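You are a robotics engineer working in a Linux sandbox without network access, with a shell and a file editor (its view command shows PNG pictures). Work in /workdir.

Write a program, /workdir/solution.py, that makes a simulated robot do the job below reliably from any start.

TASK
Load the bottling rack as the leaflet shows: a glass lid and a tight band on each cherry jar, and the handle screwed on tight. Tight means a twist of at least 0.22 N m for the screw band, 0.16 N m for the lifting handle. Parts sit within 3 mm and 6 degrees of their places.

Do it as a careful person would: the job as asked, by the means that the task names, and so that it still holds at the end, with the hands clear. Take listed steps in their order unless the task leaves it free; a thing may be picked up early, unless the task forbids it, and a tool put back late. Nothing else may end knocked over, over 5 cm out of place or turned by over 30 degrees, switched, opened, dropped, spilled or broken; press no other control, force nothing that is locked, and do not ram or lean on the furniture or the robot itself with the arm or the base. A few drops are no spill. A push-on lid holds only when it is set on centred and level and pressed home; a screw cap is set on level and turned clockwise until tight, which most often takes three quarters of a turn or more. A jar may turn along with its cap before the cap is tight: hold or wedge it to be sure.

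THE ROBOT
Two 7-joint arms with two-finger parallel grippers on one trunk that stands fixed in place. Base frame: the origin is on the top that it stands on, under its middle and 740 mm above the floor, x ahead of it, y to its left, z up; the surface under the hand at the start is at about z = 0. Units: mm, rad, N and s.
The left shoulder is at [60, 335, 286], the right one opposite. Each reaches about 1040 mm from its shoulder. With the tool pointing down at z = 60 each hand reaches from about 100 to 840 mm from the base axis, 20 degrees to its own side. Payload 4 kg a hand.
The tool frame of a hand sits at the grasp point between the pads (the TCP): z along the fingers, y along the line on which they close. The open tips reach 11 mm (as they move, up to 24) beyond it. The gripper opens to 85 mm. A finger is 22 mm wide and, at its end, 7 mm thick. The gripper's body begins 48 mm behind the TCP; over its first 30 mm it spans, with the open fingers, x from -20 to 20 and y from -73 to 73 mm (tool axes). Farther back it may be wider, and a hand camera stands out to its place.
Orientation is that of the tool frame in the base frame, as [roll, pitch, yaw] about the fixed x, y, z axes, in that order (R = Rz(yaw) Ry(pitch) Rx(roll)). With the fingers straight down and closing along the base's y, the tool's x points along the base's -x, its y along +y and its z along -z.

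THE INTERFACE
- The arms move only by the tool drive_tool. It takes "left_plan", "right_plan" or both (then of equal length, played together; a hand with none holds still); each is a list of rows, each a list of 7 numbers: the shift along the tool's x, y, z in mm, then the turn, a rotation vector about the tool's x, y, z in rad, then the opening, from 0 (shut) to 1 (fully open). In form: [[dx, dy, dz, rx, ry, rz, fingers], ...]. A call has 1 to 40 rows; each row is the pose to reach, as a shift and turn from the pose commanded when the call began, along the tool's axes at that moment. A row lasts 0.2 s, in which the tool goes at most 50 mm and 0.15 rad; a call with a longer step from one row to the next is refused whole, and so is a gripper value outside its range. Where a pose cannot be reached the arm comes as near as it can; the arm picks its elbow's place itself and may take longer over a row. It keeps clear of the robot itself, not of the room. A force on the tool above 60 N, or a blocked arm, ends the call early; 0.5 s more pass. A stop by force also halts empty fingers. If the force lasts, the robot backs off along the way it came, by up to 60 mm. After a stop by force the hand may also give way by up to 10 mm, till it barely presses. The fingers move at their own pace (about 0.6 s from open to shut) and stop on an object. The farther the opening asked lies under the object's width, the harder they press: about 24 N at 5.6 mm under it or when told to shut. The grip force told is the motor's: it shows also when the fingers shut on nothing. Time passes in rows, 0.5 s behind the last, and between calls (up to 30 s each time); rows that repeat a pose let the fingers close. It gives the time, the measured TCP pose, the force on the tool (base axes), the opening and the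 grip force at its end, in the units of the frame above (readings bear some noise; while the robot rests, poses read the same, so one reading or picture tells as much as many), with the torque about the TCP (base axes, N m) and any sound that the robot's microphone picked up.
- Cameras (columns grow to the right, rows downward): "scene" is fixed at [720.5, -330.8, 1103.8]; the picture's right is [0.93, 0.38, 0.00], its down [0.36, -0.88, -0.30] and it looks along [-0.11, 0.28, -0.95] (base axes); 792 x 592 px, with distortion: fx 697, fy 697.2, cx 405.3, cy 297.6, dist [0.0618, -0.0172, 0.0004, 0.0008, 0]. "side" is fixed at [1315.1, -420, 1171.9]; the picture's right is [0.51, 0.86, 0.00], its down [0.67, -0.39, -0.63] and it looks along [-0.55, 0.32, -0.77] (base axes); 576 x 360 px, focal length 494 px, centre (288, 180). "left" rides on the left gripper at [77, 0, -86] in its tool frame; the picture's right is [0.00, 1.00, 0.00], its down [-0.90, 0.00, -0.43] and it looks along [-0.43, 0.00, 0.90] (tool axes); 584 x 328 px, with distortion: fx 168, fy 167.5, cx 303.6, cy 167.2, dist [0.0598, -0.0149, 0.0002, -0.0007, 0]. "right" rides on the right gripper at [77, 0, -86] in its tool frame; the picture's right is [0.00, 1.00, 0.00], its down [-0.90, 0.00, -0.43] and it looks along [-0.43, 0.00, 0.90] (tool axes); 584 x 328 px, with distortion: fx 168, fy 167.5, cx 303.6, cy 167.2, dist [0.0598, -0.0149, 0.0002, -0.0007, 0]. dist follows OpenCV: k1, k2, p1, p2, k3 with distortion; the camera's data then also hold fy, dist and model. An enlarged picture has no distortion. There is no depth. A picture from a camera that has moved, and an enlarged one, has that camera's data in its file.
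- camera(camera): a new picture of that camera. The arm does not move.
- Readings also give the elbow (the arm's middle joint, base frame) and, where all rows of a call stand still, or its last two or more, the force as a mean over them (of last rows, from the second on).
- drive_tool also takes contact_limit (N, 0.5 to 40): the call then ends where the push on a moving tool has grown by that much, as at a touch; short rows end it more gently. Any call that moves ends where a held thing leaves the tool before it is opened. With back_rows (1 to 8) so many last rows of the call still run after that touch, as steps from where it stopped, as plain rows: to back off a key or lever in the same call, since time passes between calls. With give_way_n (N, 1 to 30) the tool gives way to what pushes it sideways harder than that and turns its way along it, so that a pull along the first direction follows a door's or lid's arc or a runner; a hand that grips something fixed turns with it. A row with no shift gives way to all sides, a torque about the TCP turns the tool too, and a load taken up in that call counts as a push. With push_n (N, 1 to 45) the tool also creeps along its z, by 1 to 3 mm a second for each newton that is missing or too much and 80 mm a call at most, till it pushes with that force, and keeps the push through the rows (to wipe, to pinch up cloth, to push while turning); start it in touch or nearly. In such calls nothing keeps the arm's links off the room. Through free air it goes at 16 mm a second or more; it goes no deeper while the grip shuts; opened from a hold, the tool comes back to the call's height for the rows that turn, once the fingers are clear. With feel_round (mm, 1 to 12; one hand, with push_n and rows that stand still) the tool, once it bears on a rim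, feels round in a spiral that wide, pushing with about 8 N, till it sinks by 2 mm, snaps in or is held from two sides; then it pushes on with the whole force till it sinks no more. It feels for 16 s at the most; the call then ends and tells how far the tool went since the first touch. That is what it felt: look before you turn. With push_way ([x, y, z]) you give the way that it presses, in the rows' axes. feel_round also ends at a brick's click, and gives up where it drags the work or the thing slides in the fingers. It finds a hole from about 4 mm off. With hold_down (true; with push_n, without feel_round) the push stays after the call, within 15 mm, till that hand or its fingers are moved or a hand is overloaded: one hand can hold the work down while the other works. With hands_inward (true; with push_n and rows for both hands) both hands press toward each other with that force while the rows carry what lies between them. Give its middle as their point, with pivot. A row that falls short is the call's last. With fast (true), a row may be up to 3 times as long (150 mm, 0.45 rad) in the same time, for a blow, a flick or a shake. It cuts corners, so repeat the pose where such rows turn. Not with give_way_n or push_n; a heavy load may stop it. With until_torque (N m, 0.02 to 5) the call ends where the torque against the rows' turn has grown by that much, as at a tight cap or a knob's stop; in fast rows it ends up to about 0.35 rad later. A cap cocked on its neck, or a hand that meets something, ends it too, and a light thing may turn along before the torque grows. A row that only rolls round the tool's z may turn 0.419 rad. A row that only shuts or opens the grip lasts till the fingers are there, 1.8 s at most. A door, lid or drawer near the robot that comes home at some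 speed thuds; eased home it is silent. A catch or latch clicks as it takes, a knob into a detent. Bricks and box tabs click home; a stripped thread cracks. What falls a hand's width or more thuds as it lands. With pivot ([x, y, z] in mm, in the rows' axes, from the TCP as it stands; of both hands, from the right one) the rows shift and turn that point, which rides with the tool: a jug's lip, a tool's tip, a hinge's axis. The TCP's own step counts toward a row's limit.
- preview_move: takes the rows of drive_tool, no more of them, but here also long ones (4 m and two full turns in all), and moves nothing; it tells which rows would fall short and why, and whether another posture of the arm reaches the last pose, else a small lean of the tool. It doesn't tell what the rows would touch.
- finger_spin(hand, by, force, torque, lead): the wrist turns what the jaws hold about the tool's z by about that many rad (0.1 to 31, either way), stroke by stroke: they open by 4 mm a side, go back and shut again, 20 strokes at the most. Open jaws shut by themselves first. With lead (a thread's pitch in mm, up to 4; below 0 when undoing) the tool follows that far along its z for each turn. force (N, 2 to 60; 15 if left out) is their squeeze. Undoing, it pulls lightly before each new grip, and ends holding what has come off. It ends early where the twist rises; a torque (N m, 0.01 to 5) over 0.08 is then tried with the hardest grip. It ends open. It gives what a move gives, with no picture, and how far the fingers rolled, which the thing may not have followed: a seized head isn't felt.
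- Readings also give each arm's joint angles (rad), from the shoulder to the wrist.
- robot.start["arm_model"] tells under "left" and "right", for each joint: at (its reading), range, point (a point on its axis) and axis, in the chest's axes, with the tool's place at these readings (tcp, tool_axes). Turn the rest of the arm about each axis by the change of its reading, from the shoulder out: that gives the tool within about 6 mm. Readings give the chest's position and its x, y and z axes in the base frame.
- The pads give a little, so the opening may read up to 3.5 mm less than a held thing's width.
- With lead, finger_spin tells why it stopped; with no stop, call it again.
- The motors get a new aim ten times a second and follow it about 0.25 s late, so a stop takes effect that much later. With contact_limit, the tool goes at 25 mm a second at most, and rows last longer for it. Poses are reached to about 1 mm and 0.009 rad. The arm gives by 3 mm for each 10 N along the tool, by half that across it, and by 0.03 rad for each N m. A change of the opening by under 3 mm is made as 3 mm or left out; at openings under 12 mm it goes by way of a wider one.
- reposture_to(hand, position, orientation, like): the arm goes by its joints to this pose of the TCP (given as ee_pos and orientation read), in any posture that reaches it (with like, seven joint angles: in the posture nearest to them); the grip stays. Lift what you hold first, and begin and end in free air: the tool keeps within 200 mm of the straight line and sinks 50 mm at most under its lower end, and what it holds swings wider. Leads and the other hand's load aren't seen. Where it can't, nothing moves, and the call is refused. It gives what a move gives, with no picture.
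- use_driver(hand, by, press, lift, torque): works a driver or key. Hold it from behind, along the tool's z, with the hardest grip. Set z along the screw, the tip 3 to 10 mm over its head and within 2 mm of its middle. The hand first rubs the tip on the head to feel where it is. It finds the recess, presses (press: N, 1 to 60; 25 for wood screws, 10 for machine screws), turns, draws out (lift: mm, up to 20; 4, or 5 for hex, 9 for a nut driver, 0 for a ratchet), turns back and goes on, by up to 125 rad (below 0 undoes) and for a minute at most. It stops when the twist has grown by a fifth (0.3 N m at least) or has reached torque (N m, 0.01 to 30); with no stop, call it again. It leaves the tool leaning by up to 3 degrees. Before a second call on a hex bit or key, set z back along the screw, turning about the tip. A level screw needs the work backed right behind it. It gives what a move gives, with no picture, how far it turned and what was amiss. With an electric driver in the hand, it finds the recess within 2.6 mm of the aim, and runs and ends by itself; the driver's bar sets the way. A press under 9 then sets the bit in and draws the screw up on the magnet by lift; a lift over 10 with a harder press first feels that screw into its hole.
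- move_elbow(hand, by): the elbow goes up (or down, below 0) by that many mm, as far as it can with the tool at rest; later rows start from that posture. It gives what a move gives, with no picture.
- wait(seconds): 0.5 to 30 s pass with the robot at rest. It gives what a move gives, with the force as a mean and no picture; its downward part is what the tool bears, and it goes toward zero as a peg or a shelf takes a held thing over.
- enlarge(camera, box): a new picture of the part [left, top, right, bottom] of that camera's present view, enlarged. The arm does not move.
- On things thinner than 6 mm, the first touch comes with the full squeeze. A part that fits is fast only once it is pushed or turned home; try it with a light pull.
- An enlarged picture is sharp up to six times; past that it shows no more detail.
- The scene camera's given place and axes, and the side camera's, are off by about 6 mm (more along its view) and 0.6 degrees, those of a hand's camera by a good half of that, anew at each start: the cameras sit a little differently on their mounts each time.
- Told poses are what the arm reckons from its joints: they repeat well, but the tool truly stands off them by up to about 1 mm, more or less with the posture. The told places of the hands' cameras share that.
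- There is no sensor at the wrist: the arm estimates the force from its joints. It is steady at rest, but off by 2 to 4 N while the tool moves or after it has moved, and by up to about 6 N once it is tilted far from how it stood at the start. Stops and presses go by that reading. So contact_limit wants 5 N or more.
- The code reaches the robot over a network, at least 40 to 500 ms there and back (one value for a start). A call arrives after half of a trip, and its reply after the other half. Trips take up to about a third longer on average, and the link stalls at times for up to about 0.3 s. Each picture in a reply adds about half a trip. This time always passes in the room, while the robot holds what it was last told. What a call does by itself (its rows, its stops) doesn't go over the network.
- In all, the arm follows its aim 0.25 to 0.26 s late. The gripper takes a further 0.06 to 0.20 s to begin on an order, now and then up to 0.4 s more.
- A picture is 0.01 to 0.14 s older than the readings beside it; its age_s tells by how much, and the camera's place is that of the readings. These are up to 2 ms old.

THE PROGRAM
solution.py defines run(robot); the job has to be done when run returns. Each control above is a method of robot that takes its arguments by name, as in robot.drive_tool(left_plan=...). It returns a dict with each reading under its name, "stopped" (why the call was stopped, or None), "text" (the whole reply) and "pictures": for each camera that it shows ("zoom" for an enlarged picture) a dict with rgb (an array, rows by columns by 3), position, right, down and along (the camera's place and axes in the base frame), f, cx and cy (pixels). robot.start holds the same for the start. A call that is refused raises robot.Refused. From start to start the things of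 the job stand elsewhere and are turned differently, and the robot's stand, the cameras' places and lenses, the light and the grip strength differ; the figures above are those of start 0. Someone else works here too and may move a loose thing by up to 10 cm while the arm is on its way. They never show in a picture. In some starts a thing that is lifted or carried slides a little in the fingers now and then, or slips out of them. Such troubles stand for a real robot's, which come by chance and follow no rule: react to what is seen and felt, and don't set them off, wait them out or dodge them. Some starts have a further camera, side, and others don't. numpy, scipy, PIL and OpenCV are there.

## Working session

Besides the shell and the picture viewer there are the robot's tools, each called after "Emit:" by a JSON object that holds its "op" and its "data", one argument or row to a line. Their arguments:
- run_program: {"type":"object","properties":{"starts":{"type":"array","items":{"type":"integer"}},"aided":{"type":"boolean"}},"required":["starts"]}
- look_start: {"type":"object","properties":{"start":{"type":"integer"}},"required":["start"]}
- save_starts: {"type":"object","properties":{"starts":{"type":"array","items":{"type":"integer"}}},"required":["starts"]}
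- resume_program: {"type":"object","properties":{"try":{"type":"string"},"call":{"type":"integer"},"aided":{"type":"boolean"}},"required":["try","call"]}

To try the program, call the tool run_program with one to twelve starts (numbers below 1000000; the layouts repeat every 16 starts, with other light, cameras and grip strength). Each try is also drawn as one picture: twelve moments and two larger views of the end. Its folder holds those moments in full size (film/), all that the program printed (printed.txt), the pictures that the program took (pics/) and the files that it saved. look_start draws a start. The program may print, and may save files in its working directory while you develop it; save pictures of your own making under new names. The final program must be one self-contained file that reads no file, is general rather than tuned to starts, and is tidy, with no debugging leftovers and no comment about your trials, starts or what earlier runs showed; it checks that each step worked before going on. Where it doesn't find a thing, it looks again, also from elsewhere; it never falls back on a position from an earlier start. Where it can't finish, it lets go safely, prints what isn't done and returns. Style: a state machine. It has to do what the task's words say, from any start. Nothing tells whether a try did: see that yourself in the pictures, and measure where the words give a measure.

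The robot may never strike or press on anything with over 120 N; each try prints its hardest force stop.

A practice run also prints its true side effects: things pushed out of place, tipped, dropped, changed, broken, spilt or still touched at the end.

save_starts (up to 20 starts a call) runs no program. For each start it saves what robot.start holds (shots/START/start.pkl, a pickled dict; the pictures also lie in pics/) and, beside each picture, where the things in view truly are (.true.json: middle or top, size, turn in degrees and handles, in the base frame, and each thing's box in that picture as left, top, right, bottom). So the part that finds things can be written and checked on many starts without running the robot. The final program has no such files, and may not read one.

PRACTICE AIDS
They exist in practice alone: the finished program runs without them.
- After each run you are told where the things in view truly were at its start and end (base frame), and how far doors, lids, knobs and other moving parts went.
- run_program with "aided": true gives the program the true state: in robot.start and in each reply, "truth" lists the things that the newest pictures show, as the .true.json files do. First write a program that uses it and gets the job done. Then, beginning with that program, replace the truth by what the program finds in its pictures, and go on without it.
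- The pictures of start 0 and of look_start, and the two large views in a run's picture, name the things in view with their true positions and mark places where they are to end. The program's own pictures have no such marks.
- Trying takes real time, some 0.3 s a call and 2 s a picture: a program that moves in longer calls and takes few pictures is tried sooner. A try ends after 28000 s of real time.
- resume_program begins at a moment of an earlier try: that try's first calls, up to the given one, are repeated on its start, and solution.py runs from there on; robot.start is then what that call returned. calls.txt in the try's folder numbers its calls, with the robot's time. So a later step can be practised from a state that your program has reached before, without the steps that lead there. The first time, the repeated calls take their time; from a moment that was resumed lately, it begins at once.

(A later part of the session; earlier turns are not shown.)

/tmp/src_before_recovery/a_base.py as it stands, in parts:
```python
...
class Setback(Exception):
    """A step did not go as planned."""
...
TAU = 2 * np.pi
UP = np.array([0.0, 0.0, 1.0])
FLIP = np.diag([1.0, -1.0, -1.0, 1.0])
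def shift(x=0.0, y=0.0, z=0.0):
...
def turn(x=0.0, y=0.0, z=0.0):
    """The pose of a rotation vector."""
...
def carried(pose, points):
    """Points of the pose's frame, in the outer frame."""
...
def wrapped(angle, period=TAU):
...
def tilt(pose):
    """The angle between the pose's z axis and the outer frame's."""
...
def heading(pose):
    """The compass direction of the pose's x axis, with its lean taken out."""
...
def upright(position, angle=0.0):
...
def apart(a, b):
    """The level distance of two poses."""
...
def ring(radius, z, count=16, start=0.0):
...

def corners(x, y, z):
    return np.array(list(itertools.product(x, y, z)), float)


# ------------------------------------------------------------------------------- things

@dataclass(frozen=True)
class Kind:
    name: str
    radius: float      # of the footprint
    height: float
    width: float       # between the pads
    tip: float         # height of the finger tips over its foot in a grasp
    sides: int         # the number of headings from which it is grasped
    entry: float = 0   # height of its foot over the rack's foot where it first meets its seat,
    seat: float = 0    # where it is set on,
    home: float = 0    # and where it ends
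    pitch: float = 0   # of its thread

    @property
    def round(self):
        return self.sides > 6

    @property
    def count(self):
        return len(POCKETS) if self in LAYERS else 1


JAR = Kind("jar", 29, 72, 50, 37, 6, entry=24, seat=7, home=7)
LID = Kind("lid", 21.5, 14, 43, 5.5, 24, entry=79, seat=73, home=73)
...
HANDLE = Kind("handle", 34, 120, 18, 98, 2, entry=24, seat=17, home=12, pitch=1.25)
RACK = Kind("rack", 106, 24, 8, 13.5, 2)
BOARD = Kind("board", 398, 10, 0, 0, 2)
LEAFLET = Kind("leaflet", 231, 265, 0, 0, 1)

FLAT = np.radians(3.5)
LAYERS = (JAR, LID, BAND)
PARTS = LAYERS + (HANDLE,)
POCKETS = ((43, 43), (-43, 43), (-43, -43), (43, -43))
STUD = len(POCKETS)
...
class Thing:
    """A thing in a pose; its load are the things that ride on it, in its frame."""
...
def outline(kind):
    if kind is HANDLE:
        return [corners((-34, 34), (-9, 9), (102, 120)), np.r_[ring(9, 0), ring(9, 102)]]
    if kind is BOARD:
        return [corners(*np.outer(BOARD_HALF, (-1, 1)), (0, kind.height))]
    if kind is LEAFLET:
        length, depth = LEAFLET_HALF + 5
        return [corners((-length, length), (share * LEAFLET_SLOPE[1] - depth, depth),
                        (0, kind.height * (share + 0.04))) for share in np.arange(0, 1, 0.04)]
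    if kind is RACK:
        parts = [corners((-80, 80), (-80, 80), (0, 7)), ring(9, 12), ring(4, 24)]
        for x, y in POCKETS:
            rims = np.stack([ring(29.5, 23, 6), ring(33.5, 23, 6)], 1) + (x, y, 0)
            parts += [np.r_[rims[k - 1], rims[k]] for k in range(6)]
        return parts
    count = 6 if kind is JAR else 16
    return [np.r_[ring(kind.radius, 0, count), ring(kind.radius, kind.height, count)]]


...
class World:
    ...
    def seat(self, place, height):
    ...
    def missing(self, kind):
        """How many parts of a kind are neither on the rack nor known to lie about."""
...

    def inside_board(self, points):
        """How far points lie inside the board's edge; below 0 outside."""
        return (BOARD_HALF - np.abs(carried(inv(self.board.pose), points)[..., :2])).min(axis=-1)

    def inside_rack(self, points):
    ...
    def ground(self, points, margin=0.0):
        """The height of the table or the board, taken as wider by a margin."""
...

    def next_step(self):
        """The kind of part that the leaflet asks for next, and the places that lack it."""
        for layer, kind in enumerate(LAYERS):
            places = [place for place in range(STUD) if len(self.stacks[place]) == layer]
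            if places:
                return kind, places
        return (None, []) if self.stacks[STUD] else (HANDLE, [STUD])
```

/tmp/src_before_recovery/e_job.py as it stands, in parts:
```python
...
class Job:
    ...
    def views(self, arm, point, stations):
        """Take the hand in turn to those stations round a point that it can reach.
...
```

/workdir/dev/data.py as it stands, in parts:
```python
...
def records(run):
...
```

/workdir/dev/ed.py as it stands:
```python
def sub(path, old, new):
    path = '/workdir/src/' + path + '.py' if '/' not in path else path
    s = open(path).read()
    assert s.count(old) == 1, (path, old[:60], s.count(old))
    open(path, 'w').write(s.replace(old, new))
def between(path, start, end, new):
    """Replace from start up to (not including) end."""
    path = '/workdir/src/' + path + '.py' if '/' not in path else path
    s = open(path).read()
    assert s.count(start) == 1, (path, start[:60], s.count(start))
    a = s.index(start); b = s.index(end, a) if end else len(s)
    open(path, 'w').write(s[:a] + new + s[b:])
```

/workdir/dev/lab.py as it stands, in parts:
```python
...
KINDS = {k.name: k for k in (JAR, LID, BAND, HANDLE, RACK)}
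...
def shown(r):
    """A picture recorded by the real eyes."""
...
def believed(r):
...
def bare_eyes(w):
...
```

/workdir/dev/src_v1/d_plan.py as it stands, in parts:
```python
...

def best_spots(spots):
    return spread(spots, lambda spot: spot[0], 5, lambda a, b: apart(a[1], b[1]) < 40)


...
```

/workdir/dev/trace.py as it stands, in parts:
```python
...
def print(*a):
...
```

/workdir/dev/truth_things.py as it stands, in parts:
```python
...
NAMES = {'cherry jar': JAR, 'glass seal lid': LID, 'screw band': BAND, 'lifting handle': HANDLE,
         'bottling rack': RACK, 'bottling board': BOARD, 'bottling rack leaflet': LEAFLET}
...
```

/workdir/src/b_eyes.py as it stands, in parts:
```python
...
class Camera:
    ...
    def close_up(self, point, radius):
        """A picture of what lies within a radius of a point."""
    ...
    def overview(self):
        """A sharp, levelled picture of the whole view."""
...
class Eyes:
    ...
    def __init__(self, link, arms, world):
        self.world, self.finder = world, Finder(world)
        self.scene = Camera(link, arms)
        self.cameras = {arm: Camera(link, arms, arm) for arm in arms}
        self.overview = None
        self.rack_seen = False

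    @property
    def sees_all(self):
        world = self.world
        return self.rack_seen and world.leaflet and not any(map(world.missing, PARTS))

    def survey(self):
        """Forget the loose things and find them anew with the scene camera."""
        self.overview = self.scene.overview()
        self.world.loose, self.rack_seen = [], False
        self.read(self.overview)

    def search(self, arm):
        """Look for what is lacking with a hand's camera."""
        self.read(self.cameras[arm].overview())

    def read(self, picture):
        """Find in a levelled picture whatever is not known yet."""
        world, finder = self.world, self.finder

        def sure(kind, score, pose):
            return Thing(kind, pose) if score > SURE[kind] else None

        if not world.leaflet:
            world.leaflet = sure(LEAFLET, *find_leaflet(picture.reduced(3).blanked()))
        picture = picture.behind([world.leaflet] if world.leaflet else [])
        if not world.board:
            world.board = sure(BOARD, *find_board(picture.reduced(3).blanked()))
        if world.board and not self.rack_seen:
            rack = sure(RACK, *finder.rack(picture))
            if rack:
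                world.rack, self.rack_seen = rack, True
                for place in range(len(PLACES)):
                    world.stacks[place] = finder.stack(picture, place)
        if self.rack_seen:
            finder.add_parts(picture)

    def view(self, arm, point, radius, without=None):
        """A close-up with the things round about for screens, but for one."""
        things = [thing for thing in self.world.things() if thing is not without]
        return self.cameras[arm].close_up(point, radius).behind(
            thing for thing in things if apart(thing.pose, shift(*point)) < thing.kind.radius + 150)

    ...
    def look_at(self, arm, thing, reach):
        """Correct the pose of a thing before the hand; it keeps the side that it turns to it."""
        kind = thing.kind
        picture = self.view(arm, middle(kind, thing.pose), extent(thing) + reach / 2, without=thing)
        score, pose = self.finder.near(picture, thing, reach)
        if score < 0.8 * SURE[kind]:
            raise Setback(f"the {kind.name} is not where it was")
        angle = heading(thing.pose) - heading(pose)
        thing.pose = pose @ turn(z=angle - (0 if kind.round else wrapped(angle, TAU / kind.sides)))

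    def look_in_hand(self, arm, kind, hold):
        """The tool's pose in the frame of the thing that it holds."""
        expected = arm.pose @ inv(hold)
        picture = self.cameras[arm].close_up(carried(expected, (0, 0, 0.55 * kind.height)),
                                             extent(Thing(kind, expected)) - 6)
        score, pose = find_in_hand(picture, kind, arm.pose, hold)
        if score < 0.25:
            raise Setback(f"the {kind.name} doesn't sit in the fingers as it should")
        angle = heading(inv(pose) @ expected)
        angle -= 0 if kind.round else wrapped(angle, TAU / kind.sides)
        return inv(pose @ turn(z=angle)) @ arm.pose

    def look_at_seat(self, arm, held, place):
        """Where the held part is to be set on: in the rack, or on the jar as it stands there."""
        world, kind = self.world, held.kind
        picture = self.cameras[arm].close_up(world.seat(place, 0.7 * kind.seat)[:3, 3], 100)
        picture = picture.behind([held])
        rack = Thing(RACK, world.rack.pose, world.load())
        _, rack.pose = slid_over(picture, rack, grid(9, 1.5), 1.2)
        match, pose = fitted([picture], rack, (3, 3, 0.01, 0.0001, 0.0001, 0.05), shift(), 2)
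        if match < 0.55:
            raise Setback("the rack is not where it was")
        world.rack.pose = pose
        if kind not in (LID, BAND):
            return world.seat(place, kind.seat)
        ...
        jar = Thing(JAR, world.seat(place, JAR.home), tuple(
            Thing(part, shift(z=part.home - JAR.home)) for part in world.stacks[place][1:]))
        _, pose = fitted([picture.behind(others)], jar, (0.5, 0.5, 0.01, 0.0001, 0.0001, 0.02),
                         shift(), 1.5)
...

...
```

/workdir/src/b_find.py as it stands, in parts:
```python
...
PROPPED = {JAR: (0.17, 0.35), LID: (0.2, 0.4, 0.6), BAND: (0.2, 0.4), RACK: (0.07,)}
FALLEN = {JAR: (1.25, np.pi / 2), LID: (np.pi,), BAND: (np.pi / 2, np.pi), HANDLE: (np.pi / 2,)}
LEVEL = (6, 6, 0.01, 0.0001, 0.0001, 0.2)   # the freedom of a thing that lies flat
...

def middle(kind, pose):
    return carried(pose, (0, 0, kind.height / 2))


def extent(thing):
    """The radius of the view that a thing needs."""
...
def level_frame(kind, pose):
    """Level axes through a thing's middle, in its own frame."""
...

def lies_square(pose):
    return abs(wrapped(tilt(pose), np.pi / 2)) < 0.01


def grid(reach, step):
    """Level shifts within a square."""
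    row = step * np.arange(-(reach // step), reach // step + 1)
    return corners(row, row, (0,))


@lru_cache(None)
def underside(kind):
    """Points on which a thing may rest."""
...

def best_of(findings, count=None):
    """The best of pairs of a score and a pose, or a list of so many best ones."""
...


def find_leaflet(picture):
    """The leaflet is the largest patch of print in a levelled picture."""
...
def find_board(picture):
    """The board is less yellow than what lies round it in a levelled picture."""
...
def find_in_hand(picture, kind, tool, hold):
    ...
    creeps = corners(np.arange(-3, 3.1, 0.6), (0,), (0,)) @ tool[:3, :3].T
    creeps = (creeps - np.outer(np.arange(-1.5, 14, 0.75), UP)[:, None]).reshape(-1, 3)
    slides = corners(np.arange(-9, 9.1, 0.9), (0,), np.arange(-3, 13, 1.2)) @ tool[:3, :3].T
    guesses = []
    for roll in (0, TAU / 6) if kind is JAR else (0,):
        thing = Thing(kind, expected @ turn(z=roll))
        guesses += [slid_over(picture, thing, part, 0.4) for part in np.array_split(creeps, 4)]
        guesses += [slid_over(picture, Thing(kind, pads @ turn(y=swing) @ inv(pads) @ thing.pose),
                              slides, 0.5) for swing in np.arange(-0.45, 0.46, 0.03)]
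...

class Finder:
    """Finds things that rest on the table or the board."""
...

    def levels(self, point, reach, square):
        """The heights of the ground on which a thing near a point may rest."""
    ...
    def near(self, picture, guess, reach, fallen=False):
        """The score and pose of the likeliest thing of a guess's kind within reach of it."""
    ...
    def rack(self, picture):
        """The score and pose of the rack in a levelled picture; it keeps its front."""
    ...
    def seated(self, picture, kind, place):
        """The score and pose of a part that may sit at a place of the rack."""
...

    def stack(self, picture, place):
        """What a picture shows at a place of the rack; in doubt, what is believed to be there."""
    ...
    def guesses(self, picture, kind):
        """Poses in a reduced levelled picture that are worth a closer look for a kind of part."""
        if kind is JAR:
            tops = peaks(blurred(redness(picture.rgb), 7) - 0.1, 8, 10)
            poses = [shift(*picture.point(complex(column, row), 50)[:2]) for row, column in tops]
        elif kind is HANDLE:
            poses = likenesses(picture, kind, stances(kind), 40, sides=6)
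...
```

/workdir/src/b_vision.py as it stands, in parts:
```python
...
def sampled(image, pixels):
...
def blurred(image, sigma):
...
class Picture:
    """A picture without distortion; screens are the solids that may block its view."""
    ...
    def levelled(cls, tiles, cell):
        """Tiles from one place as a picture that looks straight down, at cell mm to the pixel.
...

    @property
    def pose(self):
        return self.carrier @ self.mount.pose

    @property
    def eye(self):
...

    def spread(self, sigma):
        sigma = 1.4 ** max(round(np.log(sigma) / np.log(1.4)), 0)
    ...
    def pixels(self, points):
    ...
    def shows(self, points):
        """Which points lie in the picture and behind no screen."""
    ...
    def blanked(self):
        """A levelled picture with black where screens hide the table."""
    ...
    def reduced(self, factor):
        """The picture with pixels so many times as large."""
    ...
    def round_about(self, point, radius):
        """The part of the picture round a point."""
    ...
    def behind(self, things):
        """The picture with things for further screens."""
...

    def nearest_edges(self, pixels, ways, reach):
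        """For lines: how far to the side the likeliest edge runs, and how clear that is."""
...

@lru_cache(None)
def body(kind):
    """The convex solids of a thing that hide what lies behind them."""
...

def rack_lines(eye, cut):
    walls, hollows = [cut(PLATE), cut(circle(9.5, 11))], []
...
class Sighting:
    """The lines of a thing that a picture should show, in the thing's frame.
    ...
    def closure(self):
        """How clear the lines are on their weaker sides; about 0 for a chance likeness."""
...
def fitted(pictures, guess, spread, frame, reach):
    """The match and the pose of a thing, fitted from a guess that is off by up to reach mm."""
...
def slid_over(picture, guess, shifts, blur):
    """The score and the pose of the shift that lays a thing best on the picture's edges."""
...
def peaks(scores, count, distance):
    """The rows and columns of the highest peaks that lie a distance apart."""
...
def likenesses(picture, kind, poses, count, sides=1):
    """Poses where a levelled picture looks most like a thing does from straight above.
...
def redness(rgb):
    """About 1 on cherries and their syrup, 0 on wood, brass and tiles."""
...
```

View /tmp/m.png

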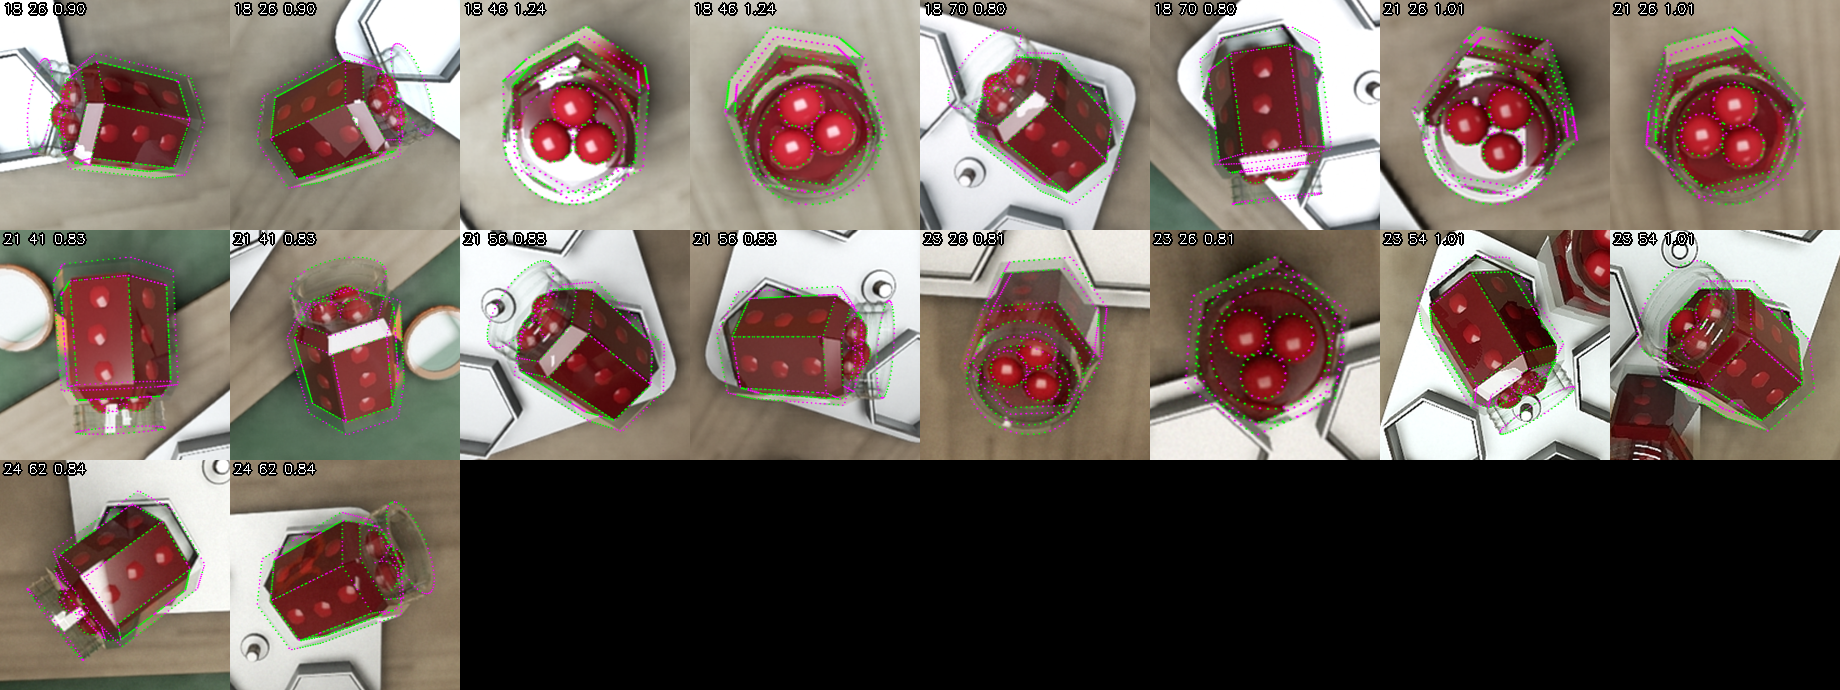

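```bash
cd /workdir; cat > /tmp/e.py <<'EOF'
exec(open('/workdir/dev/ed.py').read())
between('b_find', 'FALLEN = ', 'def middle', '''LEVEL = (6, 6, 0.01, 0.0001, 0.0001, 0.2)   # the freedom of a thing that lies flat,
LOOSE = (4, 4, 0.5, 0.1, 0.1, 0.2)          # of one that may lean
FREE = (4, 4, 6, 0.15, 0.15, 0.2)           # and of one that may lie anyhow
SURE = {JAR: 0.6, LID: 0.35, BAND: 0.9, HANDLE: 0.62, RACK: 1.0, BOARD: 0.5, LEAFLET: 0.45}
SURE_ANYHOW = {JAR: 0.55, LID: 0.7, BAND: 0.95, HANDLE: 0.65}


''')
between('b_find', 'def lies_square', 'def grid', '''def lies_square(pose):
    return abs(wrapped(tilt(pose), np.pi)) < 0.01


def turned_like(kind, pose, model):
    """Of the poses in which a thing looks the same, the one that is nearest to a model."""
    angle = heading(inv(pose) @ model)
    return pose @ turn(z=angle - (0 if kind.round else wrapped(angle, TAU / kind.sides)))


''')
between('b_find', '@lru_cache(None)\ndef stances', 'def best_of', '''def grounded(kind, pose):
    """A pose moved so that the thing rests on level ground with its middle over the origin."""
    return shift(*-middle(kind, pose)[:2], -carried(pose, underside(kind))[:, 2].min()) @ pose


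@lru_cache(None)
def stances(kind):
    """The poses in which a thing may stand on level ground or lean on the board's edge."""
    rolls = {JAR: np.arange(-4, 4) * TAU / 24, HANDLE: np.arange(-9, 9) * TAU / 36,
             RACK: np.arange(-4, 5) * 0.06}.get(kind, (0,))
    leans = [np.zeros(3)] + [way for angle in PROPPED.get(kind, ())
                             for way in ring(angle, 0, max(int(30 * angle) + 1, 6))]
    poses = [turn(*way) @ turn(z=roll) for way in leans for roll in rolls]
    return [grounded(kind, pose) for pose in poses + [FLIP] * kind.round]


@lru_cache(None)
def attitudes(kind):
    """Poses that cover all the ways in which a part may lie, with its middle at the origin."""
    step, rolls = {JAR: (np.pi / 12, 4), HANDLE: (np.pi / 18, 6)}.get(kind, (np.pi / 12, 1))
    return [turn(z=way) @ turn(x=angle) @ turn(z=roll) @ shift(z=-kind.height / 2)
            for angle in np.arange(0, np.pi + 0.01 if kind.round else 2, step)
            for way in np.linspace(0, TAU, int(TAU * abs(np.sin(angle)) / step) + 2)[1:]
            for roll in np.arange(rolls) * TAU / 12]


''')
sub('b_find', '''    creeps = (creeps - np.outer(np.arange(-1.5, 14, 0.75), UP)[:, None]).reshape(-1, 3)
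    slides = corners(np.arange(-9, 9.1, 0.9), (0,), np.arange(-3, 13, 1.2)) @ tool[:3, :3].T
    guesses = []
    for roll in (0, TAU / 6) if kind is JAR else (0,):
        thing = Thing(kind, expected @ turn(z=roll))
        guesses += [slid_over(picture, thing, part, 0.4) for part in np.array_split(creeps, 4)]
''', '''    sags = np.arange(-1.5, max(kind.sag + 4, 14), 0.75)
    creeps = (creeps - np.outer(sags, UP)[:, None]).reshape(-1, 3)
    slides = corners(np.arange(-9, 9.1, 0.9), (0,), np.arange(-3, sags[-1], 1.2)) @ tool[:3, :3].T
    guesses = []
    for roll in (0, TAU / 6) if kind is JAR else (0,):
        thing = Thing(kind, expected @ turn(z=roll))
        guesses += [slid_over(picture, thing, part, 0.4)
                    for part in np.array_split(creeps, len(sags) // 5)]
''')
between('b_find', 'class Finder', '    def levels', '''def tumbled(pictures, kind, point, shifts):
    """Likely poses of a part that lies anyhow, at one of the shifts from a point in the first view."""
    first, second = pictures
    guesses = []
    for score, pose in best_of([slid_over(first, Thing(kind, shift(*point) @ attitude), shifts, 1.8)
                                for attitude in attitudes(kind)], 60):
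        ray = middle(kind, pose) - first.eye
        depths = np.outer(np.arange(-36, 37, 3), ray / norm(ray))[:, None] + grid(2, 2)
        more, pose = slid_over(second, Thing(kind, pose), depths.reshape(-1, 3), 1.8)
        guesses.append((score + more, pose))
    return [pose for _, pose in best_of(guesses, 10)]


class Finder:
    """Finds things that rest on the table, the board or the rack."""

    def __init__(self, world):
        self.world = world

    def doubt(self, kind, pose):
        """How much speaks against a thing resting in a pose: it sinks in, floats or would tip."""
        world, points = self.world, carried(pose, underside(kind))
        doubt = 0.1 * (tilt(pose) > np.pi - TOPPLED)
        if kind is not RACK and world.rack and world.inside_rack(points).max() > 0:
            return doubt + 0.05
        if TOPPLED < tilt(pose) < np.pi - TOPPLED:
            return 0.05
        sunk = (world.ground(points, -4) - points[:, 2]).max()
        afloat = (points[:, 2] - world.ground(points, 4)).min()
        doubt += 0.02 * np.clip(max(sunk, afloat) - 1.5, 0, 10)
        if lies_square(pose):
            return doubt
        straddles = world.ground(points, 4).max() > world.ground(points, -4).min()
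        return doubt + (0.03 if straddles else 0.2)

    def score(self, pictures, thing):
        """How much speaks for a thing in its pose."""
        sightings = [Sighting(picture, thing) for picture in pictures]
        return (np.mean([sighting.match() + sighting.closure() for sighting in sightings])
                - self.doubt(thing.kind, thing.pose))

''')
between('b_find', '    def near', '    def rack', '''    def near(self, picture, guess, reach):
        """The score and pose of the likeliest thing of a guess's kind within reach of it."""
        kind, point = guess.kind, middle(guess.kind, guess.pose)
        picture = picture.round_about(point, extent(guess) + reach)
        at_edge = abs(self.world.inside_board(point)) < kind.radius + reach + 10
        pixel, shifts, lying, propped = picture.pixels(point), grid(reach, 2.0), [], []
        for stance in stances(kind):
            square = lies_square(stance)
            for level in self.levels(point, reach, square) if square or at_edge else ():
                spot = picture.point(pixel, level + middle(kind, stance)[2])
                pose = upright((*spot[:2], level), heading(guess.pose)) @ stance
                score, pose = slid_over(picture, replace(guess, pose=pose), shifts, 1.2)
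                (lying if square else propped).append((score - self.doubt(kind, pose) / 2, pose))
        trials = [(pose, LEVEL) for _, pose in best_of(lying, 3)] + [
            (pose, LOOSE) for _, pose in (best_of(lying), *best_of(propped, 5),
                                          slid_over(picture, guess, shifts, 1.2))]
        findings = [fitted([picture], replace(guess, pose=pose), spread, level_frame(kind, pose), 2)
                    for pose, spread in trials]
        match, pose = best_of([(match - self.doubt(kind, pose), pose) for match, pose in findings])
        return match + Sighting(picture, replace(guess, pose=pose)).closure(), pose

    def anyhow(self, pictures, kind, point):
        """The score and pose of a part not yet known that lies anyhow near a point, from two views."""
        things, first, shifts = self.world.things(), pictures[0], grid(30, 2.5)
        known = [middle(kind, thing.pose) for thing in things if thing.kind is kind]
        for other in known:
            free = norm(point + shifts - first.point(first.pixels(other), point[2]), axis=1) > 20
            shifts = shifts[free] if norm(other[2] - point[2]) < 40 else shifts
        screened = [picture.behind(things) for picture in pictures]

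        def best(poses):
            return best_of([(self.score(screened, Thing(kind, pose)), pose) for pose in poses
                            if all(norm(middle(kind, pose) - other) > 10 for other in known)])

        score, free = best(fitted(screened, Thing(kind, pose), FREE, level_frame(kind, pose), 4)[1]
                           for pose in tumbled(pictures, kind, point, shifts))
        if free is None:
            return score, free
        return best([free] + [self.near(picture, Thing(kind, free), 6)[1] for picture in screened])

''')
between('b_find', '    def stack', None, '''    def is_open(self, picture, place):
        """Whether the cherries show in the mouth of the jar at a place."""
        world = self.world
        mouth = carried(world.seat(place, LID.home + 6), np.r_[ring(5, 0), ring(11, 0)])
        inside = carried(world.seat(place, JAR.home + 60), np.r_[ring(3, 0), ring(7, 0)])
        red = redness(sampled(picture.rgb, picture.pixels(inside))).mean()
        return picture.shows(mouth).mean() > 0.8 and red > 0.5

    def sightings(self, picture, kind, fallen=False):
        """Scores and poses of what looks like a part not yet known in a levelled picture."""
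        world = self.world
        view = picture.behind(world.fitted() + world.loose)
        small = view.reduced(3).blanked()
        if kind is JAR:
            tops = peaks(blurred(redness(small.rgb), 7) - 0.1, 8, 10)
            poses = [shift(*small.point(complex(column, row), 50)[:2]) for row, column in tops]
        elif kind is HANDLE:
            poses = likenesses(small, kind, stances(kind), 40, sides=6)
        else:
            poses = likenesses(small, kind, [shift()], 16, sides=6)
        if fallen and kind.pitch:
            on_its_side = grounded(kind, turn(x=np.pi / 2))
            poses += likenesses(small, kind, [turn(z=way) @ on_its_side
                                              for way in np.arange(0, TAU, 0.13)], 10, sides=6)
        return best_of([self.near(view, Thing(kind, shift(z=BOARD.height) @ pose), 10)
                        for pose in poses if world.inside_board(pose[:3, 3]) > -300
                        and (fallen or world.inside_rack(pose[:3, 3]) < -5)], 50)

    def add_parts(self, picture):
        """Add the parts that a levelled picture shows to the loose things, as far as they lack."""
        world = self.world
        for kind in (JAR, BAND, LID, HANDLE):
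            for score, pose in self.sightings(picture, kind) if world.missing(kind) else ():
                if score > SURE[kind] and world.missing(kind) and all(
                        norm(middle(kind, pose) - middle(other.kind, other.pose)) > 25
                        for other in world.loose):
                    world.loose.append(Thing(kind, pose))
''')
sub('a_base', '''    pitch: float = 0   # of its thread
''', '''    pitch: float = 0   # of its thread
    sag: float = 0     # how far it may slide down between the pads and still be held
''')
between('a_base', 'JAR = Kind', 'RACK = Kind', '''JAR = Kind("jar", 29, 72, 50, 23, 6, entry=24, seat=7, home=7, sag=26)
LID = Kind("lid", 21.5, 14, 43, 5.5, 24, entry=79, seat=73, home=73)
BAND = Kind("band", 26, 21, 52, 6, 24, entry=87, seat=76, home=68, pitch=5.0, sag=4)
HANDLE = Kind("handle", 34, 120, 18, 98, 2, entry=24, seat=17, home=12, pitch=1.25, sag=14)
''')
sub('a_base', 'FLAT = np.radians(3.5)\n', 'FLAT = np.radians(3.5)\nTOPPLED = np.radians(40)\n')
sub('a_base', '''    count = 6 if kind is JAR else 16
    return [np.r_[ring(kind.radius, 0, count), ring(kind.radius, kind.height, count)]]
''', '''    if kind is JAR:
        return [np.r_[ring(29, 0, 6), ring(29, 55, 6)], np.r_[ring(22, 55), ring(22, 72)]]
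    return [np.r_[ring(kind.radius, 0), ring(kind.radius, kind.height)]]
''')
EOF
python3 /tmp/e.py
cat > dev/f3.py <<'EOF'
exec(open('/workdir/dev/lab.py').read())
def pairs(runs):
    for run in runs:
        R = records(run)
        for i, r in enumerate(R[:-1]):
            if r['tag'] == 'fallen' and R[i + 1]['tag'] == 'fallen' and norm(r['centre'] - R[i + 1]['centre']) < 1:
                kind = KINDS[r['kind']]
                t = min([t for t in r['truth'] if NAMES.get(t['name']) is kind], key=lambda t: norm(np.array(t['centre']) - r['centre']))
                r['world'] = [x for x in r['world'] if x[0] != 'junk']
                yield run, i, kind, t, believed(r), [shown(x) for x in (r, R[i + 1])]
if __name__ == '__main__':
    rng = np.random.default_rng(1)
    for run, i, kind, t, w, P in pairs(['018_start%s' % s for s in sys.argv[1:]]):
        c = np.array(t['centre']); t0 = time.time(); F = Finder(w)
        s, pose = F.anyhow(P, kind, c + rng.uniform(-1, 1, 3) * (18, 18, 15))
        line = f"{run[9:]} {i} {kind.name} score {s:.2f} err {middle(kind, pose) - c} tilt {np.degrees(tilt(pose)):.0f}/{t['tilt']} {time.time() - t0:.1f}s"
        w.loose.append(Thing(kind, pose))
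        neg = [(k.name[0], F.anyhow(P, k, c + rng.uniform(-1, 1, 3) * (30, 30, 10))[0]) for k in (PARTS if i % 3 == 0 else (LID, BAND))]
        print(line, 'neg', ' '.join('%s %.2f' % n for n in neg), flush=True)
EOF
export OMP_NUM_THREADS=1; python3 dev/f3.py 18 21 23 24 4 > /tmp/o1 & python3 dev/f3.py 16 22 29 > /tmp/o2; wait; cat /tmp/o1 /tmp/o2
```

```text
18 26 jar score 0.85 err [ 0.16 -0.33  0.44] tilt 66/65 7.6s neg l 0.67 b 0.44
18 46 jar score 1.24 err [ 0.58 -0.31  0.  ] tilt 0/0 6.3s neg l 0.35 b 0.25
18 70 jar score 0.65 err [0.68 0.02 1.35] tilt 63/66 7.2s neg l 0.34 b 0.32
21 26 jar score 1.01 err [ 0.58  0.28 -0.05] tilt 0/0 6.2s neg l 0.38 b 0.07
21 41 jar score 0.78 err [0.15 0.26 0.29] tilt 71/72 7.6s neg l 0.27 b 0.28
21 56 jar score 0.83 err [ 0.61 -0.31 -0.44] tilt 65/64 6.3s neg l 0.27 b 0.20
23 26 jar score 1.10 err [ 0.34 -0.07 -0.67] tilt 13/14 6.1s neg l 0.51 b 0.33
23 54 jar score 0.97 err [ 0.11 -0.3  -0.25] tilt 63/63 5.9s neg j 0.59 l 0.36 b 0.47 h 0.43
24 62 jar score 0.79 err [-0.3   0.51 -0.39] tilt 65/65 6.2s neg l 0.31 b 0.23
4 59 lid score 0.73 err [ 1.66 -0.63 -2.68] tilt 168/0 1.4s neg l 0.57 b 0.66
4 75 lid score 0.96 err [ 0.9  -1.15 -0.51] tilt 177/180 1.4s neg j 0.14 l 0.11 b 0.32 h 0.19
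16 55 lid score 0.91 err [-0.14  0.39 -0.  ] tilt 0/0 1.6s neg l 0.17 b 0.21
16 70 lid score 1.12 err [-0.75  0.01 -0.65] tilt 21/21 1.5s neg l 0.43 b 0.28
16 89 lid score 0.84 err [-0.74 -0.47 -0.  ] tilt 0/0 1.5s neg l 0.16 b 0.25
16 104 band score 1.68 err [-0.34  1.05  0.49] tilt 180/180 1.8s neg l 0.28 b 0.57
16 123 band score 1.64 err [-0.52  1.13 -1.72] tilt 0/0 2.0s neg j 0.21 l 0.64 b 0.18 h 0.26
16 142 band score 1.36 err [ 0.19 -0.1  -0.53] tilt 9/9 1.6s neg l 0.52 b 0.16
16 161 band score 1.57 err [-0.54  0.64 -1.72] tilt 1/0 1.6s neg l 0.28 b 0.25
16 176 handle score 1.00 err [-0.27  0.21 -0.19] tilt 0/0 10.3s neg l 0.37 b 0.31
22 55 lid score 0.95 err [ 0.79  0.28 -0.  ] tilt 0/0 1.5s neg l 0.26 b 0.21
22 70 lid score 0.85 err [ 0.27 -0.07 -0.  ] tilt 0/0 1.4s neg l 0.32 b 0.20
22 85 lid score 0.87 err [ 0.34 -0.37 -0.  ] tilt 0/0 1.4s neg l 0.28 b 0.21
22 100 band score 1.65 err [-0.17  0.41  1.2 ] tilt 180/180 1.6s neg l 0.00 b 0.17
22 119 band score 1.01 err [ 1.06  0.18 -0.32] tilt 179/180 1.6s neg l -0.05 b 0.17
22 138 band score 0.87 err [ 0.91 -0.37 -6.91] tilt 175/180 1.8s neg j 0.55 l 0.21 b 0.49 h 0.36
22 157 band score 1.38 err [ 0.18 -0.2  -0.5 ] tilt 0/0 1.5s neg l 0.36 b 0.29
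22 172 handle score 0.92 err [0.32 0.24 1.4 ] tilt 1/0 9.2s neg l 0.38 b 0.40
29 59 lid score 0.83 err [-0.66 -1.1  -0.  ] tilt 0/0 1.3s neg l 0.11 b 0.25
29 78 lid score 0.79 err [-0.24 -0.55 -3.39] tilt 6/0 1.3s neg j 0.11 l 0.28 b 0.23 h 0.13
29 97 lid score 1.30 err [-1.07  0.51 -0.77] tilt 41/40 1.4s neg l 0.14 b 0.34
29 112 band score 1.63 err [ 0.16  0.87 -1.9 ] tilt 0/0 1.5s neg l 0.62 b 0.15
29 131 band score 1.25 err [ 0.25  0.4  -0.82] tilt 60/58 1.5s neg l 0.39 b 0.45
29 167 band score 1.36 err [ 0.03 -0.12  0.33] tilt 171/171 1.5s neg l 0.00 b 0.19
29 182 handle score 1.28 err [ 0.44 -0.05  0.31] tilt 62/61 9.8s neg l 0.36 b 0.48
```

```bash
cd /workdir; cat > /tmp/e.py <<'EOF'
exec(open('/workdir/dev/ed.py').read())
sub('b_find', '''            return best_of([(self.score(screened, Thing(kind, pose)), pose) for pose in poses
                            if all(norm(middle(kind, pose) - other) > 10 for other in known)])
''', '''            return best_of([(self.score(screened, Thing(kind, pose)), pose) for pose in poses if all(
                norm(middle(kind, pose) - other) > 0.6 * kind.height for other in known)])
''')
sub('b_find', 'SURE_ANYHOW = {JAR: 0.55, LID: 0.7, BAND: 0.95, HANDLE: 0.65}', 'SURE_ANYHOW = {JAR: 0.52, LID: 0.7, BAND: 0.85, HANDLE: 0.62}')
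between('b_eyes', '        self.overview = None', '    def view(', '''        self.overview = None
        self.rack_seen = False
        self.lost = []      # parts that are no longer where they were last believed to be

    @property
    def sees_all(self):
        return self.rack_seen and self.world.leaflet and not self.world.lacks_parts

    def lose(self, thing):
        if thing in self.world.loose:
            self.world.loose.remove(thing)
            self.lost.append(thing)

    def survey(self):
        """Find the things with the scene camera, or see whether they are still in their places."""
        world, known = self.world, self.world.rack is not None
        picture = self.overview = self.scene.overview()
        self.rack_seen = False
        picture = self.read(picture)
        if self.rack_seen and not known:
            self.finder.add_parts(picture)
        elif self.rack_seen:
            for thing in list(world.loose):
                if self.finder.near(picture, thing, 4)[0] < 0.8 * SURE[thing.kind]:
                    self.lose(thing)
            for place, stack in enumerate(world.stacks):
                if stack == [JAR, LID] and self.finder.is_open(picture, place):
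                    self.lost.append(Thing(stack.pop(), world.seat(place, LID.home)))

    def search(self, arm):
        """Look for what is lacking in all that a hand's camera shows."""
        picture = self.read(self.cameras[arm].overview())
        if self.rack_seen:
            self.finder.add_parts(picture)

    def read(self, picture):
        """Find the leaflet, the board and the rack in a levelled picture, as far as they lack.

        Gives the picture with the leaflet for a screen."""
        world = self.world

        def sure(kind, score, pose):
            return Thing(kind, pose) if score > SURE[kind] else None

        if not world.leaflet:
            world.leaflet = sure(LEAFLET, *find_leaflet(picture.reduced(3).blanked()))
        picture = picture.behind([world.leaflet] if world.leaflet else [])
        if not world.board:
            world.board = sure(BOARD, *find_board(picture.reduced(3).blanked()))
        if world.board and not self.rack_seen:
            rack = sure(RACK, *self.finder.rack(picture))
            if rack:
                world.rack, self.rack_seen = rack, True
        return picture

    def clues(self, kind):
        """Points near which a lacking part may lie, the likeliest first."""
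        world = self.world
        picture = self.overview.behind([world.leaflet] if world.leaflet else [])
        clues = [(score, middle(kind, pose))
                 for score, pose in self.finder.sightings(picture, kind, fallen=True)]
        clues += [(SURE[kind] + 0.1, middle(kind, thing.pose))
                  for thing in self.lost[::-1] if thing.kind is kind]
        clues += [(SURE[kind], world.seat(STUD, 20 + kind.height / 3)[:3, 3])]
        return [point for _, point in spread(clues, lambda clue: -clue[0], 7,
                                             lambda a, b: norm(a[1] - b[1]) < 22)]

    def examine(self, arm, kind, point, views):
        """Look from two views for a part that may lie anyhow near a point, or sit on the rack."""
        world = self.world
        pictures = [self.cameras[arm].close_up(point, extent(Thing(kind, shift())) + 30)
                    for _ in itertools.islice(views, 2)]
        score, pose = self.finder.anyhow(pictures, kind, point) if len(pictures) == 2 else (0, None)
        if score < 0.8 * SURE_ANYHOW[kind]:
            return
        for place in world.places_for(kind) if not kind.pitch else ():
            home = middle(kind, world.seat(place, kind.home))
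            if norm(home - middle(kind, pose)) < 6 and self.sits_right(arm, kind, place):
                world.stacks[place].append(kind)
                return
        if score > SURE_ANYHOW[kind]:
            world.loose.append(Thing(kind, pose))

''')
sub('b_eyes', '''        angle = heading(thing.pose) - heading(pose)
        thing.pose = pose @ turn(z=angle - (0 if kind.round else wrapped(angle, TAU / kind.sides)))
''', '''        thing.pose = turned_like(kind, pose, thing.pose)
''')
sub('b_eyes', '''        angle = heading(inv(pose) @ expected)
        angle -= 0 if kind.round else wrapped(angle, TAU / kind.sides)
        return inv(pose @ turn(z=angle)) @ arm.pose
''', '''        return inv(turned_like(kind, pose, expected)) @ arm.pose
''')
between('b_eyes', '        _, pose = fitted([picture.behind(others)]', None, '''        match, pose = fitted([picture.behind(others)], jar, (0.5, 0.5, 0.01, 0.0001, 0.0001, 0.02),
                             shift(), 1.5)
        if match < 0.25:
            self.lost += [Thing(part, world.seat(place, part.home)) for part in world.stacks[place]]
            world.stacks[place].clear()
            raise Setback("the jar is not in its pocket")
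        return pose @ shift(z=kind.seat - JAR.home)

    def sits_right(self, arm, kind, place):
        """Whether a part sits squarely at a place of the rack."""
        home = self.world.seat(place, kind.home)
        picture = self.cameras[arm].close_up(middle(kind, home), 75)
        score, pose = self.finder.seated(picture, kind, place)
        error = inv(home) @ pose
        return score > SURE[kind] + 0.1 and norm(error[:3, 3]) < 3.5 and tilt(error) < 0.1
''')
between('a_base', '    def next_step', None, '''    def places_for(self, kind):
        """The places of the rack that are ready for a kind of part."""
        if kind is HANDLE:
            return [] if self.stacks[STUD] else [STUD]
        return [place for place in range(STUD) if len(self.stacks[place]) == LAYERS.index(kind)]

    def next_kind(self):
        """The kind of part that the leaflet asks for next."""
        return next((kind for kind in PARTS if self.places_for(kind)), None)
''')
sub('a_base', '''    def inside_board(self''', '''    @property
    def lacks_parts(self):
        return any(map(self.missing, PARTS))

    def inside_board(self''')
sub('a_base', '''def corners(x, y, z):
    return np.array(list(itertools.product(x, y, z)), float)
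''', '''def corners(x, y, z):
    return np.array(list(itertools.product(x, y, z)), float)


def spread(items, cost, count, alike):
    """The cheapest items, no two of them alike."""
    chosen = []
    for item in sorted(items, key=cost):
        if len(chosen) < count and not any(alike(item, other) for other in chosen):
            chosen.append(item)
    return chosen
''')
between('d_plan', 'def spread(', 'def best_spots', '')
EOF
python3 /tmp/e.py
cat > dev/f4.py <<'EOF'
"""Clues from the scene overview after a drop."""
exec(open('/workdir/dev/lab.py').read())
for run in ['018_start%s' % s for s in sys.argv[1:]]:
    R = records(run)
    for i, r in enumerate(R[:-10]):
        if r['tag'] == 'mess' and R[i - 1]['tag'] != 'mess' and R[i + 10]['tag'] == 'fallen':
            kind, c = KINDS[r['kind']], R[i + 10]['centre']
            junk = [p for n, p in r['world'] if n == 'junk']
            r['world'] = [x for x in r['world'] if x[0] != 'junk']
            w = believed(r); e = bare_eyes(w); e.lost = []
            e.overview = Picture.levelled([shown(x) for x in R[i:i + 9]], 2 / 3); t0 = time.time()
            t = min([t for t in r['truth'] if NAMES.get(t['name']) is kind], key=lambda t: norm(np.array(t['centre']) - c))
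            S = e.finder.sightings(e.overview.behind([w.leaflet]), kind, True)
            S = spread([(s, middle(kind, p), p) for s, p in S if all(apart(p, j) > 25 for j in junk)], lambda x: -x[0], 5, lambda a, b: norm(a[1] - b[1]) < 22)
            print(run[9:], i, kind.name, t['tilt'], 'inrack %.0f' % w.inside_rack(c), 'rack %.2f' % e.finder.rack(e.overview.behind([w.leaflet]))[0],
                  'open', ''.join(str(len(w.stacks[p])) + 'no'[int(e.finder.is_open(e.overview, p))] for p in range(4)),
                  ' | '.join('%.2f' % s + (' %s t%.0f' % ((m - c).round(), np.degrees(tilt(p))) if norm(m - c) < 50 else '') for s, m, p in S), '%.0fs' % (time.time() - t0), flush=True)
EOF
export OMP_NUM_THREADS=1; python3 dev/f4.py 18 21 23 24 4 16 > /tmp/o1 & python3 dev/f4.py 22 29 > /tmp/o2; wait; cat /tmp/o1 /tmp/o2
```

```text
18 16 jar 65 inrack -20 rack 2.41 open 0n0n0n0n 0.40 [ 22. -10.  -1.] t2 5s
18 36 jar 0 inrack -78 rack 2.29 open 1o0n0n0n 1.30 [-1.  0. -0.] t0 6s
18 60 jar 66 inrack 29 rack 1.96 open 1o0n0o0n 0.33 [-12.  10.  -9.] t2 6s
21 16 jar 0 inrack -65 rack 2.34 open 0n0n0n0n 1.21 [-0.  1. -0.] t0 3s
21 31 jar 72 inrack -58 rack 2.34 open 0n0n0n0n 0.29 [  6. -18.  10.] t4 5s
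21 46 jar 64 inrack 43 rack 1.87 open 0o0n0n0n 0.32 [-1. 10. -9.] t0 5s
23 16 jar 14 inrack -13 rack 2.35 open 0n0n0n0n 0.61 [-6.  2. -5.] t4 5s
23 44 jar 63 inrack 45 rack 2.00 open 0n0o0n1o 0.32 [ -5. -14.  -9.] t1 7s
24 52 jar 65 inrack 24 rack 2.09 open 0n0n0n0n 0.17 [-4.  6. -9.] t3 5s
4 49 lid 0 inrack 36 rack 1.88 open 1n1o1o2n 0.14 | 0.13 | 0.12 | 0.10 | 0.10 14s
4 65 lid 180 inrack -35 rack 1.86 open 1n1o1o2n 1.45 [ 0. -1.  0.] t0 | 0.14 | 0.12 | 0.12 | 0.11 15s
16 45 lid 0 inrack -93 rack 2.00 open 1o1o2n1o 0.77 [-1. -0.  0.] t0 | 0.18 | 0.16 | 0.15 | 0.14 16s
16 60 lid 21 inrack 61 rack 1.93 open 1o1o2n1o 0.67 [ -4.   7. -19.] t9 | 0.16 | 0.16 | 0.14 | 0.13 16s
16 79 lid 0 inrack -54 rack 1.92 open 1o1o2n1o 0.74 [ 0. -0. -0.] t0 | 0.18 | 0.16 | 0.15 | 0.14 16s
16 94 band 180 inrack -139 rack 1.93 open 1o1o2n1o 1.74 [ 0.  2. -0.] t180 | 0.38 | 0.38 | 0.31 | 0.21 28s
16 113 band 0 inrack -43 rack 1.93 open 1o1o2n1o 1.66 [-1.  1. -1.] t0 | 0.38 | 0.34 | 0.28 | 0.18 25s
16 132 band 9 inrack -14 rack 1.91 open 1o1o2n1o 1.59 [ 0.  1. -5.] t9 | 0.41 | 0.34 | 0.33 | 0.21 25s
16 151 band 0 inrack -174 rack 1.92 open 1o1o2n1o 1.67 [-1.  2. -1.] t0 | 0.40 | 0.34 | 0.26 | 0.23 26s
16 166 handle 0 inrack -8 rack 1.91 open 1o1o2n1o 1.08 [-1.  1. -0.] t0 | 0.50 | 0.44 | 0.42 | 0.38 32s
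22 45 lid 0 inrack -67 rack 2.03 open 1o1o2n1o 0.51 [-0.  1. -0.] t0 | 0.22 | 0.17 | 0.15 | 0.14 14s
22 60 lid 0 inrack -158 rack 2.04 open 1o1o2n1o 1.28 [1. 1. 0.] t1 | 0.24 | 0.17 | 0.15 | 0.15 14s
22 75 lid 0 inrack -43 rack 1.76 open 1o1o2n1o 1.29 [-0. -0. -0.] t0 | 0.24 | 0.16 | 0.15 | 0.13 15s
22 90 band 180 inrack -30 rack 1.75 open 1o1o2n1o 1.34 [ 0.  1. -0.] t180 | 0.87 | 0.86 | 0.85 | 0.30 27s
22 109 band 180 inrack 77 rack 1.74 open 1o1o2n1o 1.04 [-0.  3. -8.] t178 | 0.90 | 0.87 | 0.87 | 0.82 27s
22 128 band 180 inrack 73 rack 1.68 open 1o1o2n1o 0.88 | 0.87 | 0.84 | 0.20 | 0.15 22s
22 147 band 0 inrack -163 rack 1.96 open 1o1o2n1o 1.74 [ 1.  0. -1.] t1 | 0.90 | 0.86 | 0.85 | 0.84 21s
22 162 handle 0 inrack -70 rack 1.97 open 1o1o2n1o 1.42 [ 0.  1. -0.] t1 | 0.66 | 0.62 | 0.51 | 0.49 27s
29 49 lid 0 inrack -59 rack 2.15 open 2n1o1o1o 0.45 [ 1. -1. -0.] t0 | 0.17 | 0.15 | 0.15 | 0.15 13s
29 68 lid 0 inrack -57 rack 2.15 open 2n1o1o1o 0.55 [ 1. -1. -0.] t0 | 0.16 | 0.14 | 0.14 | 0.13 14s
29 87 lid 40 inrack 54 rack 1.97 open 2n1o1o1o 0.16 | 0.16 | 0.15 | 0.13 | 0.13 14s
29 102 band 0 inrack -34 rack 1.94 open 2n1o1o1o 1.62 [-0.  1. -1.] t0 | 0.49 | 0.40 | 0.38 | 0.35 26s
29 121 band 58 inrack 68 rack 1.90 open 2n1o1o1o 0.51 | 0.48 | 0.19 | 0.17 | 0.14 25s
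29 157 band 171 inrack -19 rack 1.90 open 2n1o1o1o 1.06 [ 2. -1. -5.] t2 | 0.47 | 0.40 | 0.38 | 0.21 23s
29 172 handle 61 inrack 30 rack 1.83 open 2n1o1o1o 0.52 | 0.44 | 0.43 | 0.37 | 0.37 29s
```

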